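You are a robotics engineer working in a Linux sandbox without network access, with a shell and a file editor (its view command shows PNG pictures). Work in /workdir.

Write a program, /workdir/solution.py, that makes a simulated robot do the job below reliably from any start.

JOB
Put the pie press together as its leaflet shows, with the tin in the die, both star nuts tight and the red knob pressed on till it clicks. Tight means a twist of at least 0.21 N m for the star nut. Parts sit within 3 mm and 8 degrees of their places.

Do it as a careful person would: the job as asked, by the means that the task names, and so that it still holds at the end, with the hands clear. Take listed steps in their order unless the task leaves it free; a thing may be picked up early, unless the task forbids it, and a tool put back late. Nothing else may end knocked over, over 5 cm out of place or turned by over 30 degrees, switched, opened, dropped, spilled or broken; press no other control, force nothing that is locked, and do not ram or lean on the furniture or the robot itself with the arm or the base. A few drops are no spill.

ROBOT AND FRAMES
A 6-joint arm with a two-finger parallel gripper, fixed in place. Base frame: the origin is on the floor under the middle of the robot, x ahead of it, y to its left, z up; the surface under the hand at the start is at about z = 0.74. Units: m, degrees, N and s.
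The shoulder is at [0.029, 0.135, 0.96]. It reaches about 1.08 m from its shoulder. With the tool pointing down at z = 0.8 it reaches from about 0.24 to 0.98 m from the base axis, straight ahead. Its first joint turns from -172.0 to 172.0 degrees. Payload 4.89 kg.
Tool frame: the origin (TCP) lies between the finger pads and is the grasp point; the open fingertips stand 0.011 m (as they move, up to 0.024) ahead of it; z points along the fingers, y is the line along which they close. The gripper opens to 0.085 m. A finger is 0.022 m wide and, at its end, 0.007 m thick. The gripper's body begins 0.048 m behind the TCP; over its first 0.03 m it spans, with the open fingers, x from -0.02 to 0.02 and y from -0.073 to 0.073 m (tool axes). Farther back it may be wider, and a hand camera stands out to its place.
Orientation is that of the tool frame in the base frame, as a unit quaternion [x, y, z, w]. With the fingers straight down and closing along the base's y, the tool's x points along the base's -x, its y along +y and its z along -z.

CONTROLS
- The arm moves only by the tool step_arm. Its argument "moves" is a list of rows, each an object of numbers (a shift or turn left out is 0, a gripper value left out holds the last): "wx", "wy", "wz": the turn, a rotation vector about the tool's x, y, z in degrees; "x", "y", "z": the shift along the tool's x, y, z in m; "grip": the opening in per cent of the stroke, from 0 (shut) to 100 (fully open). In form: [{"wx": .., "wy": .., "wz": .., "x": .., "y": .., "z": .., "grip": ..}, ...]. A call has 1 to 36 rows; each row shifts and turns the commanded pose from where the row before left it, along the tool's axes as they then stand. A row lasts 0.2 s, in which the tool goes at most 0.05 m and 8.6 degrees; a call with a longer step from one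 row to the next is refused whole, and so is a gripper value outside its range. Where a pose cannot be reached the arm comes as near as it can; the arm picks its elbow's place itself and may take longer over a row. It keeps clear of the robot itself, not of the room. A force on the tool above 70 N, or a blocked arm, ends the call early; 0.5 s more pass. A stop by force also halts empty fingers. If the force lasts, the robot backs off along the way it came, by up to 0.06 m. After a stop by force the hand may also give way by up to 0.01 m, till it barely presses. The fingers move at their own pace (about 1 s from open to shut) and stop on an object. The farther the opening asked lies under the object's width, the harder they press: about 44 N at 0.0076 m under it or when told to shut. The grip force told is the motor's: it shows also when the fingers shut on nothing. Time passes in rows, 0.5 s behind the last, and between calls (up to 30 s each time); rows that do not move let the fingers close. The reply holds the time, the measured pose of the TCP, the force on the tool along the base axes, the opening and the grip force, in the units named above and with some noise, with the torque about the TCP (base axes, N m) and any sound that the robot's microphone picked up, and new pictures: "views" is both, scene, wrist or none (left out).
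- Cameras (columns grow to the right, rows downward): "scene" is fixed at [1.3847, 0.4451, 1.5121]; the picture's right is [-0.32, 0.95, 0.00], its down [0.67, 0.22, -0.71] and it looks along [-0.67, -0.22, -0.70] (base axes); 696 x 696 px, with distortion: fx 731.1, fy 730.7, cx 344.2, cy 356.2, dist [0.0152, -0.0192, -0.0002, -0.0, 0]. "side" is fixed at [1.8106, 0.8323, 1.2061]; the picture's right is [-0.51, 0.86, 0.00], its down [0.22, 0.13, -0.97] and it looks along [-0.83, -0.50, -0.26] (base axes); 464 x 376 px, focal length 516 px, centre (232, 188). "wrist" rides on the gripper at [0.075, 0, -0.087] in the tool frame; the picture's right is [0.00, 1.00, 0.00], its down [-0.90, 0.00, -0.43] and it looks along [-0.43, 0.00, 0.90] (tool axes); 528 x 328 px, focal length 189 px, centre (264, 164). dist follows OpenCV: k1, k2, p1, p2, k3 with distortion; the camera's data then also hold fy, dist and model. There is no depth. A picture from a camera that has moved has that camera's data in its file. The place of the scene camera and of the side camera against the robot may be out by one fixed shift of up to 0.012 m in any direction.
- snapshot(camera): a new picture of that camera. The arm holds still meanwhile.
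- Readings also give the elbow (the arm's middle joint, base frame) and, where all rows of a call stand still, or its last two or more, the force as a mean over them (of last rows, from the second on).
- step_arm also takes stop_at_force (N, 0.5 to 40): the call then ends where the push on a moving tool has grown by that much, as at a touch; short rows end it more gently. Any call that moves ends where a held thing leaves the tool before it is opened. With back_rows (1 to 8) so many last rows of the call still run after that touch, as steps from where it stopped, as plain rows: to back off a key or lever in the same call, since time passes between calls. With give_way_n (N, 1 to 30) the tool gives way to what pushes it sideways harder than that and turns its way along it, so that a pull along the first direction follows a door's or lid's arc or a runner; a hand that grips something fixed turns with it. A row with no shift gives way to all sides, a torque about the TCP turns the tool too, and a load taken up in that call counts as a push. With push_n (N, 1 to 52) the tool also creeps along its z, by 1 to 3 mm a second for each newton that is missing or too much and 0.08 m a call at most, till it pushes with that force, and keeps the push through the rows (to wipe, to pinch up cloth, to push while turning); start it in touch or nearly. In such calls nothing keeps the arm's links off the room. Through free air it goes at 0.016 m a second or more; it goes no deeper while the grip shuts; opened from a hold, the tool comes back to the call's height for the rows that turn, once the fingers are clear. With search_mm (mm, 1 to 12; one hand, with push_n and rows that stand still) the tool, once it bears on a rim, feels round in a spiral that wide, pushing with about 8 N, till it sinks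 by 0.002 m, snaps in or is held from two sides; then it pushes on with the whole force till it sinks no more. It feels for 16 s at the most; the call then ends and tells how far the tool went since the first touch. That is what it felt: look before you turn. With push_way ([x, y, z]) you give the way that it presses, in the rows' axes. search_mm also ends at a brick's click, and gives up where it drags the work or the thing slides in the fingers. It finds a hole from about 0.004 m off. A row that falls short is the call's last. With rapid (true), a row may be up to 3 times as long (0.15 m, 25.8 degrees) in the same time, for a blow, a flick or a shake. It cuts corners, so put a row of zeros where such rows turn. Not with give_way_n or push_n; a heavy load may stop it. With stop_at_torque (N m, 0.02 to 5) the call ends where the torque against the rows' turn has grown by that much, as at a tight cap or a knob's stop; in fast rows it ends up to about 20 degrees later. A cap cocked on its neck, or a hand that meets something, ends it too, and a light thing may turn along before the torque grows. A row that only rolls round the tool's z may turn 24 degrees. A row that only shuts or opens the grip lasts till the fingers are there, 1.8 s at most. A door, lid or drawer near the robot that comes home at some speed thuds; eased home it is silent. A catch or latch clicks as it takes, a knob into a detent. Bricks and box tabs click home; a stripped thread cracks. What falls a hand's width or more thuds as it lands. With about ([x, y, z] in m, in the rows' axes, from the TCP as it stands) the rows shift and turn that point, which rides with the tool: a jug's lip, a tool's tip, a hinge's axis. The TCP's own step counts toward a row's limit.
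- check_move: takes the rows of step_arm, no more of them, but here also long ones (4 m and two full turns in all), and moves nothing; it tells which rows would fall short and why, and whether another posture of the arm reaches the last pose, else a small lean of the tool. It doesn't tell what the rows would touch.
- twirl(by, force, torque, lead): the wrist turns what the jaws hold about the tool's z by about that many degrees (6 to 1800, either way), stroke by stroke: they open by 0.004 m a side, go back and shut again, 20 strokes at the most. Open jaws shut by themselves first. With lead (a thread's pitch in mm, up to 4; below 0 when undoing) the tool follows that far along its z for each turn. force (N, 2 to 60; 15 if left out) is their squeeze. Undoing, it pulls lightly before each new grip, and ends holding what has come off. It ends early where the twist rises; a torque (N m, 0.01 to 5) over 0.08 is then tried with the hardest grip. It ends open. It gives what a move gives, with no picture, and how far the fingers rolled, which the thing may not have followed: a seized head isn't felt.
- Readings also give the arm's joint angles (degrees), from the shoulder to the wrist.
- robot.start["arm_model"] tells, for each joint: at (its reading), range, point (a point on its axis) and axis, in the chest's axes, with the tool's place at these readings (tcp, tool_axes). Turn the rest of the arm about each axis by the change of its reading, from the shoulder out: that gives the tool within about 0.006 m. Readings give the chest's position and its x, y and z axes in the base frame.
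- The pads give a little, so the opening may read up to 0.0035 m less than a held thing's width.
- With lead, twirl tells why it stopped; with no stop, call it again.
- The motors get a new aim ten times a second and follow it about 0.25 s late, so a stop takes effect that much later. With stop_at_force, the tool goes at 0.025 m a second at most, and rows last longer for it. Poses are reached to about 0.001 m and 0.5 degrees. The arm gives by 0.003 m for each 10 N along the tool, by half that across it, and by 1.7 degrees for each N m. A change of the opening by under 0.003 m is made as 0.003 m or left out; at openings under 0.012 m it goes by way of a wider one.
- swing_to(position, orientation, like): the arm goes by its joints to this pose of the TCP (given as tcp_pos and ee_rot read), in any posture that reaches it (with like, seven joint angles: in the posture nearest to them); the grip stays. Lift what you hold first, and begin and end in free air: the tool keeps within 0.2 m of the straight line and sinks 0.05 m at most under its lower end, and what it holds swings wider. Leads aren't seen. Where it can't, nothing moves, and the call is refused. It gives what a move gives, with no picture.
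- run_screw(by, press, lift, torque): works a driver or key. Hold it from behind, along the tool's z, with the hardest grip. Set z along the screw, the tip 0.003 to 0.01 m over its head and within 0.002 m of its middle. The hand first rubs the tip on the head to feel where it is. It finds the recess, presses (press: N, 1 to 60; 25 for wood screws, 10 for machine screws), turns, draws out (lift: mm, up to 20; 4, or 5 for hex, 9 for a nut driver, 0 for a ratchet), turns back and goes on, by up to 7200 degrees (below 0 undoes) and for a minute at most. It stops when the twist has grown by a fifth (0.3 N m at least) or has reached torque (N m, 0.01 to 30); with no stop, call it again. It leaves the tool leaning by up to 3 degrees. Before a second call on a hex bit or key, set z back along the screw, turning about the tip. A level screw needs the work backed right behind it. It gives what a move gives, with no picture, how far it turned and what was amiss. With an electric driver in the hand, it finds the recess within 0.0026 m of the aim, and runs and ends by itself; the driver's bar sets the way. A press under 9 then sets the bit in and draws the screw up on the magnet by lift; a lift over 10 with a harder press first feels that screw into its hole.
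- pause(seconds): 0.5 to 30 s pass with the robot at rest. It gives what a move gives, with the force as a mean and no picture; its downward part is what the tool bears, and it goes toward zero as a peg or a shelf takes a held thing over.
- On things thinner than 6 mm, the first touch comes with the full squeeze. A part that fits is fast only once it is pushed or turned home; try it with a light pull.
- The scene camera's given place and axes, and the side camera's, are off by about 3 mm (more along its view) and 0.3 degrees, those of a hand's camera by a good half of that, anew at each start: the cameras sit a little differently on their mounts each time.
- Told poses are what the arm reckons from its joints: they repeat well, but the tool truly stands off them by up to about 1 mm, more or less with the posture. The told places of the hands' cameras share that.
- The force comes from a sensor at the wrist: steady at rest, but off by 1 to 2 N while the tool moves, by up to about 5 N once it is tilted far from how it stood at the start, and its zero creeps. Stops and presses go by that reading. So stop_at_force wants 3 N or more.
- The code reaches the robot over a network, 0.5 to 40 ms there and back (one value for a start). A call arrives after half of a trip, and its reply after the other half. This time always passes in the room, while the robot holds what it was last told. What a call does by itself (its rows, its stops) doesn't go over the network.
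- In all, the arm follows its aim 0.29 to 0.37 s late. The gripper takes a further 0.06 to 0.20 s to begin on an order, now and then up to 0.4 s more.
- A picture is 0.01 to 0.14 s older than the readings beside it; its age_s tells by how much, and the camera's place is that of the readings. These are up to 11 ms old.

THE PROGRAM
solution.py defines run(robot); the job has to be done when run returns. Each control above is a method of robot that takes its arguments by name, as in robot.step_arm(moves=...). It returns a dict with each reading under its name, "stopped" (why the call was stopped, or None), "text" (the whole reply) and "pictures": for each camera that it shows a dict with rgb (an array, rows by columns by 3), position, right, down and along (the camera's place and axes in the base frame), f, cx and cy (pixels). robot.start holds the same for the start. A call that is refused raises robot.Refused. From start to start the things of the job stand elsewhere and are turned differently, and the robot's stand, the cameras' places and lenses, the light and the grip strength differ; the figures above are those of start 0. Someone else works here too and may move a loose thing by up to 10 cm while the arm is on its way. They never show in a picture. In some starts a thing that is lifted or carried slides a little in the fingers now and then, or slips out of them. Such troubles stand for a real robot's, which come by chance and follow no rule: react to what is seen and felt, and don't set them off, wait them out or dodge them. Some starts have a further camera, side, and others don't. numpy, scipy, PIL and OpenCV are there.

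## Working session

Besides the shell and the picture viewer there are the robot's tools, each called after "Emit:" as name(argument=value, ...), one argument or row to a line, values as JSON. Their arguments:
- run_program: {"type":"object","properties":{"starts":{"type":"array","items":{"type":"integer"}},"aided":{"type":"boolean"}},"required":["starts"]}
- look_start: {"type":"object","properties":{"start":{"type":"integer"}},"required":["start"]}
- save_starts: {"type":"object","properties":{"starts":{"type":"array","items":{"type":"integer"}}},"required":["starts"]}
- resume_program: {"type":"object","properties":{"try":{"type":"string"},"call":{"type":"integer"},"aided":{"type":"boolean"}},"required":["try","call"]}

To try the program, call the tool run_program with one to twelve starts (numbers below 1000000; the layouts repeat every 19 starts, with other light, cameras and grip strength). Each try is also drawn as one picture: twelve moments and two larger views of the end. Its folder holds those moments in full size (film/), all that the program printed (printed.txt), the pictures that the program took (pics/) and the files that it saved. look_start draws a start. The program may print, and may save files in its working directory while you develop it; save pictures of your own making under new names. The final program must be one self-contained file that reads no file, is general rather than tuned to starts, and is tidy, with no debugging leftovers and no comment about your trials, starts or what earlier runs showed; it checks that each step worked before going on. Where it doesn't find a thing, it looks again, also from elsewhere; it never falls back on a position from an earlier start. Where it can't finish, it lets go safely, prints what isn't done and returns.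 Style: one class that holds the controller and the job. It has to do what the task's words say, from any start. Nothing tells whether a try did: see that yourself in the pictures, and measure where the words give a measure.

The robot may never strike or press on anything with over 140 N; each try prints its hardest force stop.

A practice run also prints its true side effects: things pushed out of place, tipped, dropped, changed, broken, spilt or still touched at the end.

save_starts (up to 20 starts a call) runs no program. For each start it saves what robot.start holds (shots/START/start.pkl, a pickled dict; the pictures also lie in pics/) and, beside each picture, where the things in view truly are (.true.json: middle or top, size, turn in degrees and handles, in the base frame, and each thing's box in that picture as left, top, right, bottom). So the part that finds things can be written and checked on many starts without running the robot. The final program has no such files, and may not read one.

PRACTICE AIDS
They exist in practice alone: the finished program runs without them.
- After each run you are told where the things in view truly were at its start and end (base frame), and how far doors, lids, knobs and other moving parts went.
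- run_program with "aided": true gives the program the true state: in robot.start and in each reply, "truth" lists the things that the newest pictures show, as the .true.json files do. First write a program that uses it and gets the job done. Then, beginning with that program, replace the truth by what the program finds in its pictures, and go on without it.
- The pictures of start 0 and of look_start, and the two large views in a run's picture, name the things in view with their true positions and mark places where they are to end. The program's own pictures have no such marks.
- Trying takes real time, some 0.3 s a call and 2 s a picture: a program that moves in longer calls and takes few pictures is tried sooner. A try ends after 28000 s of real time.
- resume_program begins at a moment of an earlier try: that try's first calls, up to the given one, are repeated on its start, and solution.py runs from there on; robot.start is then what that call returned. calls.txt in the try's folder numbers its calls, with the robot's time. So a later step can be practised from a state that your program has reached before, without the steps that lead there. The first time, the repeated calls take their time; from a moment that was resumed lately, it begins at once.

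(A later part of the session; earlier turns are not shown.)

```bash
cd /workdir; ls src; wc -l src/* solution.py; cat build.sh exp.sh
```

```text
a_geom.py
b_shapes.py
c_hand.py
d_vision.py
e_find.py
f_room.py
g_job.py
    77 src/a_geom.py
   149 src/b_shapes.py
    29 src/c_hand.py
   118 src/d_vision.py
   230 src/e_find.py
   203 src/f_room.py
   682 src/g_job.py
  1488 solution.py
  2976 total
#!/bin/bash
cd /workdir; cat src/[a-z]_*.py > solution.py
[ "$1" = final ] || cat tracer.py >> solution.py
python3 -m py_compile solution.py
#!/bin/bash
# exp.sh file: solution = modules + tracer + experiment(job)
cd /workdir; cat src/[a-z]_*.py tracer.py $1 > solution.py; echo 'PiePress.run = experiment' >> solution.py; python3 -m py_compile solution.py
```

```bash
cd /workdir; sed -n 1,420p solution.py
```

```text
"""Puts the pie press together, following its leaflet.

The parts are known by their shapes. They are found in the pictures by colour and outline, measured
closely with the wrist camera (which first calibrates itself on the press), fitted by feel, and
checked by depth, force, sound and sight.

Lengths are in metres and angles in degrees; the tables of shapes are in millimetres.
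Poses are 4 x 4 matrices. A part's own frame has its origin in the middle of its underside.
"""
from types import SimpleNamespace as Record

import cv2
import numpy as np
from scipy import ndimage, spatial
from scipy.spatial.transform import Rotation

MM = 0.001
UP = np.array([0.0, 0.0, 1.0])
TABLE = 0.74


# ---------------------------------------------------------------------------- poses

def pose(position=(0, 0, 0), turn=(0, 0, 0)):
    """A pose from a position and a rotation vector."""
    out = np.eye(4)
    out[:3, :3] = Rotation.from_rotvec(np.array(turn, float), degrees=True).as_matrix()
    out[:3, 3] = position
    return out


def standing(x, y, z, yaw=0.0):
    return pose((x, y, z), (0, 0, yaw))


def inverse(frame):
    out = np.eye(4)
    out[:3, :3] = frame[:3, :3].T
    out[:3, 3] = -frame[:3, :3].T @ frame[:3, 3]
    return out


def apply(frame, points):
    return np.asarray(points, float) @ frame[:3, :3].T + frame[:3, 3]


def shifted(frame, shift):
    out = frame.copy()
    out[:3, 3] += shift
    return out


def turn_of(frame):
    return Rotation.from_matrix(frame[:3, :3]).as_rotvec(degrees=True)


def yaw_of(frame):
    return np.degrees(np.arctan2(frame[1, 0], frame[0, 0]))


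def tilt_of(frame):
    return np.degrees(np.arccos(np.clip(frame[2, 2], -1, 1)))


def wrap(angle, period=360.0):
    return (angle + period / 2) % period - period / 2


def unit(vectors):
    return vectors / (np.linalg.norm(vectors, axis=-1, keepdims=True) + 1e-12)


def apart(a, b):
    """The level distance between two poses."""
    return np.linalg.norm(a[:2, 3] - b[:2, 3])


# ---------------------------------------------------------------------------- shapes

CELL = 0.25  # mm, the grain of the look-up images that tell a solid's inside


def raster(outline, holes=()):
    """A test for points (in mm) that lie well inside an outline and outside its round holes."""
    low = np.min(outline, axis=0) - 1
    size = ((np.max(outline, axis=0) + 1 - low) / CELL).astype(int) + 1
    image = np.zeros(size[::-1], np.uint8)
    cv2.fillPoly(image, [np.round((outline - low) / CELL).astype(np.int32)], 1)
    for x, y, radius in holes:
        cv2.circle(image, [int(round(c)) for c in ((x, y) - low) / CELL], int(radius / CELL), 0, -1)
    image = cv2.erode(image, np.ones((5, 5), np.uint8)).astype(bool)

    def inside(a, b):
        column = np.clip((a - low[0]) / CELL + 0.5, 0, size[0] - 1).astype(int)
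        row = np.clip((b - low[1]) / CELL + 0.5, 0, size[1] - 1).astype(int)
        return image[row, column]
    return inside


def circle(radius, spacing=1.5):
    """Outward directions round a circle."""
    angles = np.linspace(0, 2 * np.pi, int(np.clip(2 * np.pi * radius / spacing, 20, 72)), endpoint=False)
    return np.stack([np.cos(angles), np.sin(angles), 0 * angles], axis=1)


def edge(points, normal_a, normal_b, crease):
    """Points on the line between two faces. A crease always shows, another edge only as an outline."""
    normal_a, normal_b = np.broadcast_to(normal_a, points.shape), np.broadcast_to(normal_b, points.shape)
    return np.column_stack([points * MM, unit(np.cross(normal_a, normal_b)), normal_a, normal_b,
                            np.full(len(points), float(crease))])


def lathe(profile, creases, x=0.0):
    """A solid of revolution. The (radius, height) profile runs up the outside and down the bore."""
    profile = np.array(profile, float)
    centre = np.array([x, 0.0, 0.0])
    sides = np.roll(profile, -1, axis=0) - profile
    normals = unit(np.stack([sides[:, 1], -sides[:, 0]], axis=1))
    edges = []
    for i, (radius, height) in enumerate(profile):
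        if radius > 0:
            out = circle(radius)
            before, after = (out * n[0] + UP * n[1] for n in (normals[i - 1], normals[i]))
            edges.append(edge(centre + out * radius + UP * height, before, after, i in creases))
    section = raster(np.where(profile[:, :1] == 0, profile - (2, 0), profile))
    return Record(edges=edges, walls=[(x, a, a + s) for a, s in zip(profile, sides) if s[1] > 2.5],
                  inside=lambda p: section(np.hypot(p[..., 0] - x, p[..., 1]), p[..., 2]))


def prism(outline, bottom, top, holes=(), spacing=3.0, crease=True):
    """An upright prism on an anticlockwise outline, with round holes (x, y, radius) through it."""
    ring = np.vstack([outline, outline[:1]])
    along = np.append(0, np.cumsum(np.linalg.norm(np.diff(ring, axis=0), axis=1)))

    def at(s):
        return np.stack([np.interp(s % along[-1], along, ring[:, k]) for k in (0, 1)] + [0 * s], axis=1)
    steps = np.arange(spacing / 2, along[-1], spacing)
    out = np.cross(unit(at(steps + 0.2) - at(steps - 0.2)), UP)
    edges = [edge(at(steps) + UP * top, out, UP, crease), edge(at(steps) + UP * bottom, out, -UP, False)]
    for x, y, radius in holes:
        out = circle(radius)
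        edges += [edge((x, y, height) + out * radius, -out, face, True)
                  for height, face in ((top - 0.5, UP), (bottom + 0.5, -UP))]
    section = raster(outline, holes)
    return Record(edges=edges, walls=[], inside=lambda p: (
        section(p[..., 0], p[..., 1]) & (p[..., 2] > bottom + 0.4) & (p[..., 2] < top - 0.4)))


def rounded(corners, radius):
    """The outline of a convex polygon with rounded corners, from the middles of its corner arcs."""
    rim = np.array(corners, float)[:, None] + radius * circle(50)[:, :2]
    return cv2.convexHull(rim.reshape(-1, 2).astype(np.float32))[:, 0].astype(float)


def mirrored(*corners):
    return [(sx * x, sy * y) for x, y in corners for sx in (1, -1) for sy in (1, -1)]


def star(mean, depth):
    angles = np.linspace(0, 2 * np.pi, 120, endpoint=False)
    return (mean + depth * np.cos(6 * angles))[:, None] * np.stack([np.cos(angles), np.sin(angles)], axis=1)


def shape(*solids, **facts):
    edges = np.vstack([e for solid in solids for e in solid.edges])
    return Record(solids=solids, edges=edges, height=edges[:, 2].max(), **facts)


POST = 72.0
POST_PROFILE = [(0, 19.5), (5.8, 19.5), (5.8, 117.3), (3.65, 124.4), (3.65, 139.3), (3, 140), (0, 140)]
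SHAPES = {
    'base': shape(prism(rounded(mirrored((94.3, 49.4)), 1), 4, 16.2, crease=False),
                  lathe([(21.7, 19.5), (25.9, 19.5), (25.9, 25), (21.7, 24.4)], (2, 3)),
                  lathe(POST_PROFILE, (5,), POST), lathe(POST_PROFILE, (5,), -POST)),
    'die': shape(lathe([(0, 0), (19.7, 0.6), (19.7, 7.6), (29.5, 7.6), (29.7, 36), (26.1, 36), (19.7, 14.3), (0, 14.3)],
                       (1, 3, 4, 5, 6))),
    'tin': shape(lathe([(0, 0), (18.4, 0), (24.8, 20.4), (24.5, 20.4), (18.6, 1.4), (0, 1.4)], (1, 2, 4))),
    'plate': shape(prism(rounded(mirrored((80.9, 8.3), (20, 21.9)), 7), 0, 7.9,
                         [(0, 0, 22.85), (POST, 0, 6.75), (-POST, 0, 6.75)])),
    'punch': shape(lathe([(0, 0), (17, 0), (21.6, 20), (21.6, 36), (5.9, 36), (5.9, 110.4), (3.7, 111), (3.7, 123.2),
                          (3, 124), (0, 124)], (3, 8))),
    'sleeve': shape(lathe([(6.5, 0), (11.5, 0), (11.5, 42.7), (6.5, 42.3)], (2, 3))),
    'crosshead': shape(prism(rounded(mirrored((79.9, 8)), 8), 0, 15.6,
                             [(0, 0, 9.6), (POST, 0, 6.4), (-POST, 0, 6.4)])),
    'bush': shape(lathe([(6.5, 0), (9, 0), (9, 12), (14.65, 12), (14.65, 21.9), (6.8, 21.7)], (4, 5))),
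    'nut': shape(prism(star(14.2, 1.25), 5, 15.8, [(0, 0, 4.25)], 1.5),
                 lathe([(4, 0), (10, 0), (10, 6), (4, 6)], ())),
    'collar': shape(lathe([(6.3, 0), (12.8, 0), (12.8, 11.8), (6.3, 11.6)], (2, 3))),
    'knob': shape(lathe([(4, 0), (11.5, 0), (11.5, 13), (19.5, 18), (19.5, 27.9), (14.8, 33), (6.5, 35), (0, 35),
                         (0, 12), (4, 12)], ())),
}


def visible_edges(model, eye):
    """Points and directions of the edges that show from the point eye, in the shape's own frame."""
    rows = model.edges
    sight = eye - rows[:, :3]
    front_a, front_b = (sight * rows[:, 6:9]).sum(1) > 0, (sight * rows[:, 9:12]).sum(1) > 0
    found = [rows[np.where(rows[:, 12] > 0, front_a | front_b, front_a != front_b), :6]]
    for x, (r0, z0), (r1, z1) in (wall for solid in model.solids for wall in solid.walls):
        ex, ey, ez = eye / MM - (x, 0, 0)
        graze = (r0 + (r1 - r0) / (z1 - z0) * (ez - z0)) / max(np.hypot(ex, ey), 1e-6)
        if abs(graze) < 1:
            count = int((z1 - z0) / 2.5) + 1
            for angle in np.arctan2(ey, ex) + np.array([1, -1]) * np.arccos(graze):
                out = np.array([np.cos(angle), np.sin(angle), 0])
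                start, run = out * r0 + (x, 0, z0), out * (r1 - r0) + UP * (z1 - z0)
                line = start + (np.arange(count)[:, None] + 0.5) / count * run
                found.append(np.column_stack([line * MM, np.tile(unit(run), (count, 1))]))
    found = np.vstack(found)
    found = found[~shadowed(model, found[:, :3], eye)]
    return found[:, :3], found[:, 3:]


RAY_STEPS = np.concatenate([np.arange(1.0, 12), np.arange(12.0, 60, 2), np.arange(60.0, 240, 4)])


def contains(model, points):
    return np.any([solid.inside(points / MM) for solid in model.solids], axis=0)


def shadowed(model, points, eye):
    """Which points the shape hides from the eye, all in the shape's own frame."""
    return contains(model, points[:, None] + unit(eye - points)[:, None] * RAY_STEPS[:, None] * MM).any(axis=1)


# ---------------------------------------------------------------------------- hand and arm

STROKE = 0.085
CAMERA_MOUNT = pose((0.075, 0, -0.087)) @ pose(turn=(0, -25.5, 0)) @ pose(turn=(0, 0, 90))


def per_cent(opening):
    return float(np.clip(opening / STROKE * 100, 0, 100))


def fingertip(width):
    """How far the fingertips stand ahead of the TCP at this opening."""
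    return np.sqrt(0.0571 ** 2 - (width / 2 - 0.006) ** 2) - 0.0333


def hand_boxes(width):
    """The hand as boxes (low corner, high corner) in the tool frame: the pads come first."""
    half, tip = width / 2 / MM, fingertip(width) / MM
    finger = [[(-11, half, tip - 38), (11, half + 7, tip)],
              [(-8, half + 7, tip - 38), (8, half + 14, tip - 4)],
              [(-20, half, tip - 56), (20, half + 15, tip - 37)],
              [(-14, half, tip - 70), (14, half + 34, tip - 38)],
              [(-20, 0, -100), (20, max(half + 32, 68), tip - 66)],
              [(-20, 0, -100), (20, half + 5, tip - 56 if half > 20 else -48)]]
    boxes = [box for (x0, y0, z0), (x1, y1, z1) in finger
             for box in ([(x0, y0, z0), (x1, y1, z1)], [(x0, -y1, z0), (x1, -y0, z1)])]
    return np.array(boxes + [[(-20, -25, -100), (20, 25, -47)]]) * MM


# ---------------------------------------------------------------------------- pictures

def make_view(picture, tool=None, width=STROKE):
    """A picture with its gradients. A wrist picture keeps the tool's pose, a fixed one its own."""
    frame = np.eye(4)
    frame[:3, :3] = Rotation.from_matrix(
        np.column_stack([picture['right'], picture['down'], picture['along']])).as_matrix()
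    frame[:3, 3] = picture['position']
    rgb = cv2.GaussianBlur(picture['rgb'].astype(np.float32), (0, 0), 0.6)
    slopes = [cv2.Scharr(rgb, -1, *axis, scale=1 / 32) for axis in ((1, 0), (0, 1))]
    return Record(rgb=rgb, slopes=slopes, level=cv2.GaussianBlur(rgb.mean(axis=2), (0, 0), 2.0) + 25,
                  camera=frame, tool=tool, width=width, dist=picture.get('dist'),
                  focal=np.array([picture['f'], picture.get('fy', picture['f'])]),
                  centre=np.array([picture['cx'], picture['cy']]) - 0.5)


def project(view, points):
    """The pixels of points given in the camera's frame."""
    flat = points[..., :2] / np.maximum(points[..., 2:], 1e-3)
    if view.dist is not None:
        k1, k2, p1, p2, k3 = view.dist
        r2 = np.minimum((flat ** 2).sum(axis=-1, keepdims=True), 1.5)
        skew = 2 * flat * (flat @ (p2, p1))[..., None] + r2 * (p2, p1)
        flat = flat * (1 + k1 * r2 + k2 * r2 ** 2 + k3 * r2 ** 3) + skew
    return flat * view.focal + view.centre


def sample(image, pixels, how=cv2.INTER_LINEAR):
    """An image's values at a two-dimensional array of pixels."""
    return cv2.remap(image, np.clip(pixels, -9999, 9999).astype(np.float32), None, how,
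                     borderMode=cv2.BORDER_REPLICATE)


def in_sight(view, points):
    """Which points (in the camera's frame) lie in the picture and are not behind the hand."""
    pixels = project(view, points)
    seen = (points[..., 2] > 0.02) & np.all((pixels > 3) & (pixels < np.array(view.rgb.shape[1::-1]) - 4), axis=-1)
    if view.tool is not None:
        mount = inverse(view.tool) @ view.camera
        rays = points @ mount[:3, :3].T + 1e-9
        for low, high in hand_boxes(view.width):
            a, b = (low - MM - mount[:3, 3]) / rays, (high + MM - mount[:3, 3]) / rays
            enter, leave = np.minimum(a, b).max(axis=-1), np.maximum(a, b).min(axis=-1)
            seen &= (enter > leave) | (enter > 1) | (leave < 0)
    return seen


def outline_in(view, model, placed, covers=()):
    """The edges of a shape that a view shows: their points, pixels and normals in the picture.

    placed is the shape's pose in the camera's frame; covers are (shape, pose) pairs that may hide it.
    """
    points, directions = visible_edges(model, inverse(placed)[:3, 3])
    keep = in_sight(view, apply(placed, points))
    for other, where in covers:
        to_other = inverse(where) @ view.camera
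        keep[keep] = ~shadowed(other, apply(to_other @ placed, points[keep]), to_other[:3, 3])
    points, directions = points[keep], directions[keep]
    pixels = project(view, apply(placed, points))
    along = unit(project(view, apply(placed, points + directions * 1e-4)) - pixels)
    return points, pixels, along[:, ::-1] * (1, -1)


def edge_strength(view, pixels, normals):
    """How clearly the picture has an edge with these normals at these pixels, and its contrast."""
    du, dv = (sample(slope, pixels, cv2.INTER_CUBIC) for slope in view.slopes)
    nu, nv = normals[:, None, :1], normals[:, None, 1:]
    across = np.linalg.norm(du * nu + dv * nv, axis=-1)
    lengthwise = np.linalg.norm(dv * nu - du * nv, axis=-1)
    clear = np.maximum(across - 1.5 * lengthwise, 0) / sample(view.level, pixels)
    return clear / (clear + 0.05), across


def find_edges(view, pixels, normals, reach):
    """For each edge point, how far along its normal the picture's edge lies, and how clear that is."""
    steps = np.arange(-reach - 0.25, reach + 0.3, 0.25)
    clear, contrast = edge_strength(view, pixels[:, None] + steps[:, None] * normals[:, None], normals)
    peak = (contrast[:, 1:-1] >= contrast[:, :-2]) & (contrast[:, 1:-1] > contrast[:, 2:])
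    merit = peak * clear[:, 1:-1] * np.exp(-0.5 * (steps[1:-1] / reach) ** 2)
    rows, best = np.arange(len(pixels)), merit.argmax(axis=1) + 1
    before, top, after = (contrast[rows, best + k] for k in (-1, 0, 1))
    between = np.clip(0.5 * (before - after) / np.minimum(before - 2 * top + after, -1e-6), -1, 1)
    return steps[best] + 0.25 * between, clear[rows, best] * peak[rows, best - 1]


def fit(model, views, place, spread, reaches=(4, 2.5, 1.5, 1.5), covers=()):
    """Fits a shape's edges to pictures.

    place(x, view) gives the shape's pose in the camera's frame for the unknowns x, which are expected
    within spread of zero. Returns x, the share of the edges that the pictures confirm, and their number.
    """
    spread = np.array(spread, float)
    x, share, count = np.zeros(len(spread)), 0.0, 0
    for reach in reaches:
        matches = []
        for view in views:
            points, pixels, normals = outline_in(view, model, place(x, view), covers)
            if len(points) > 5:
                offsets, weights = find_edges(view, pixels, normals, reach)
                matches.append((view, points, normals, (pixels * normals).sum(axis=1) + offsets, weights))
        if not matches:
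            return x, 0.0, 0

        def misses(y):
            return np.concatenate([(project(view, apply(place(y, view), points)) * normals).sum(axis=1) - goal
                                   for view, points, normals, goal, _ in matches])
        clear = np.concatenate([match[-1] for match in matches])
        miss = misses(x)
        slopes = np.column_stack([misses(x + step) - miss for step in np.diag(spread * 0.01)]) * 100
        for scale in np.array([0.6, 0.4, 0.3, 0.3]) * reach:
            weights = clear / (1 + (miss / scale) ** 2) ** 2
            step = np.linalg.solve(slopes.T @ (slopes * weights[:, None]) + np.eye(len(x)),
                                   -slopes.T @ (weights * miss) - x / spread)
            x, miss = x + step * spread, miss + slopes @ step
        share, count = np.mean(np.minimum(clear / 0.5, 1) * np.exp(-0.5 * (miss / 0.7) ** 2)), len(miss)
    return x, share, count


# ---------------------------------------------------------------------------- finding things

# Each part's colour, the height of the face that shows it (mm), and the turn after which it looks the same.
LOOKS = {'base': ('green', 18, 180), 'plate': ('light', 8, 180), 'crosshead': ('green', 16, 180),
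         'die': ('grey', 36, 0), 'punch': ('light', 36, 0), 'tin': ('grey', 20, 0), 'knob': ('red', 24, 0),
         'bush': ('brass', 20, 0), 'collar': ('light', 12, 0), 'sleeve': ('dark', 40, 0), 'nut': ('dark', 14, 60)}
# The tilts at which a part can come to rest. Some are the same either way up, and the punch may lean on something.
LIES = {'plate': (0,), 'crosshead': (0, 90), 'die': (0, 90, 180), 'punch': (0, 62, 76, 90, 101), 'tin': (0, 75, 180),
        'knob': (0, 64, 90, 180), 'bush': (0, 63, 90, 180), 'collar': (0, 90), 'sleeve': (0, 90), 'nut': (0, 90, 180)}


def is_long(kind):
    return LOOKS[kind][2] == 180


def size_of(kind):
    return np.ptp(SHAPES[kind].edges[:, :3], axis=0).max()


def lying(kind, turn):
    """The pose of a part that is turned so and lies on the level plane, with its middle over the origin."""
    frame = pose(turn=turn)
    corners = apply(frame, SHAPES[kind].edges[:, :3])
    return shifted(frame, -apply(frame, UP * SHAPES[kind].height / 2) * (1, 1, 0) - UP * corners[:, 2].min())


def middle(kind, frame):
    return apply(frame, UP * SHAPES[kind].height / 2)


def moved(kind, frame, shift, turn):
    """A part's pose after a shift and a turn about its middle."""
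    centre = middle(kind, frame)
    return pose(centre + shift, turn) @ shifted(frame, -centre)


def settled(kind, frame, level):
    """The pose, made exact where the part is nearly at a tilt in which it rests, or nearly on the level."""
    miss = min((tilt_of(frame) - tilt for tilt in LIES[kind]), key=abs)
    if abs(miss) < (2 if size_of(kind) > 0.1 else 6):
        frame = moved(kind, frame, 0, unit(np.cross(frame[:3, 2], UP)) * miss)
    gap = apply(frame, SHAPES[kind].edges[:, :3])[:, 2].min() - level
    return shifted(frame, -UP * gap) if gap < 0.003 else frame


def ramp(values, zero, one):
    return np.clip((values - zero) / (one - zero), 0, 1)
```

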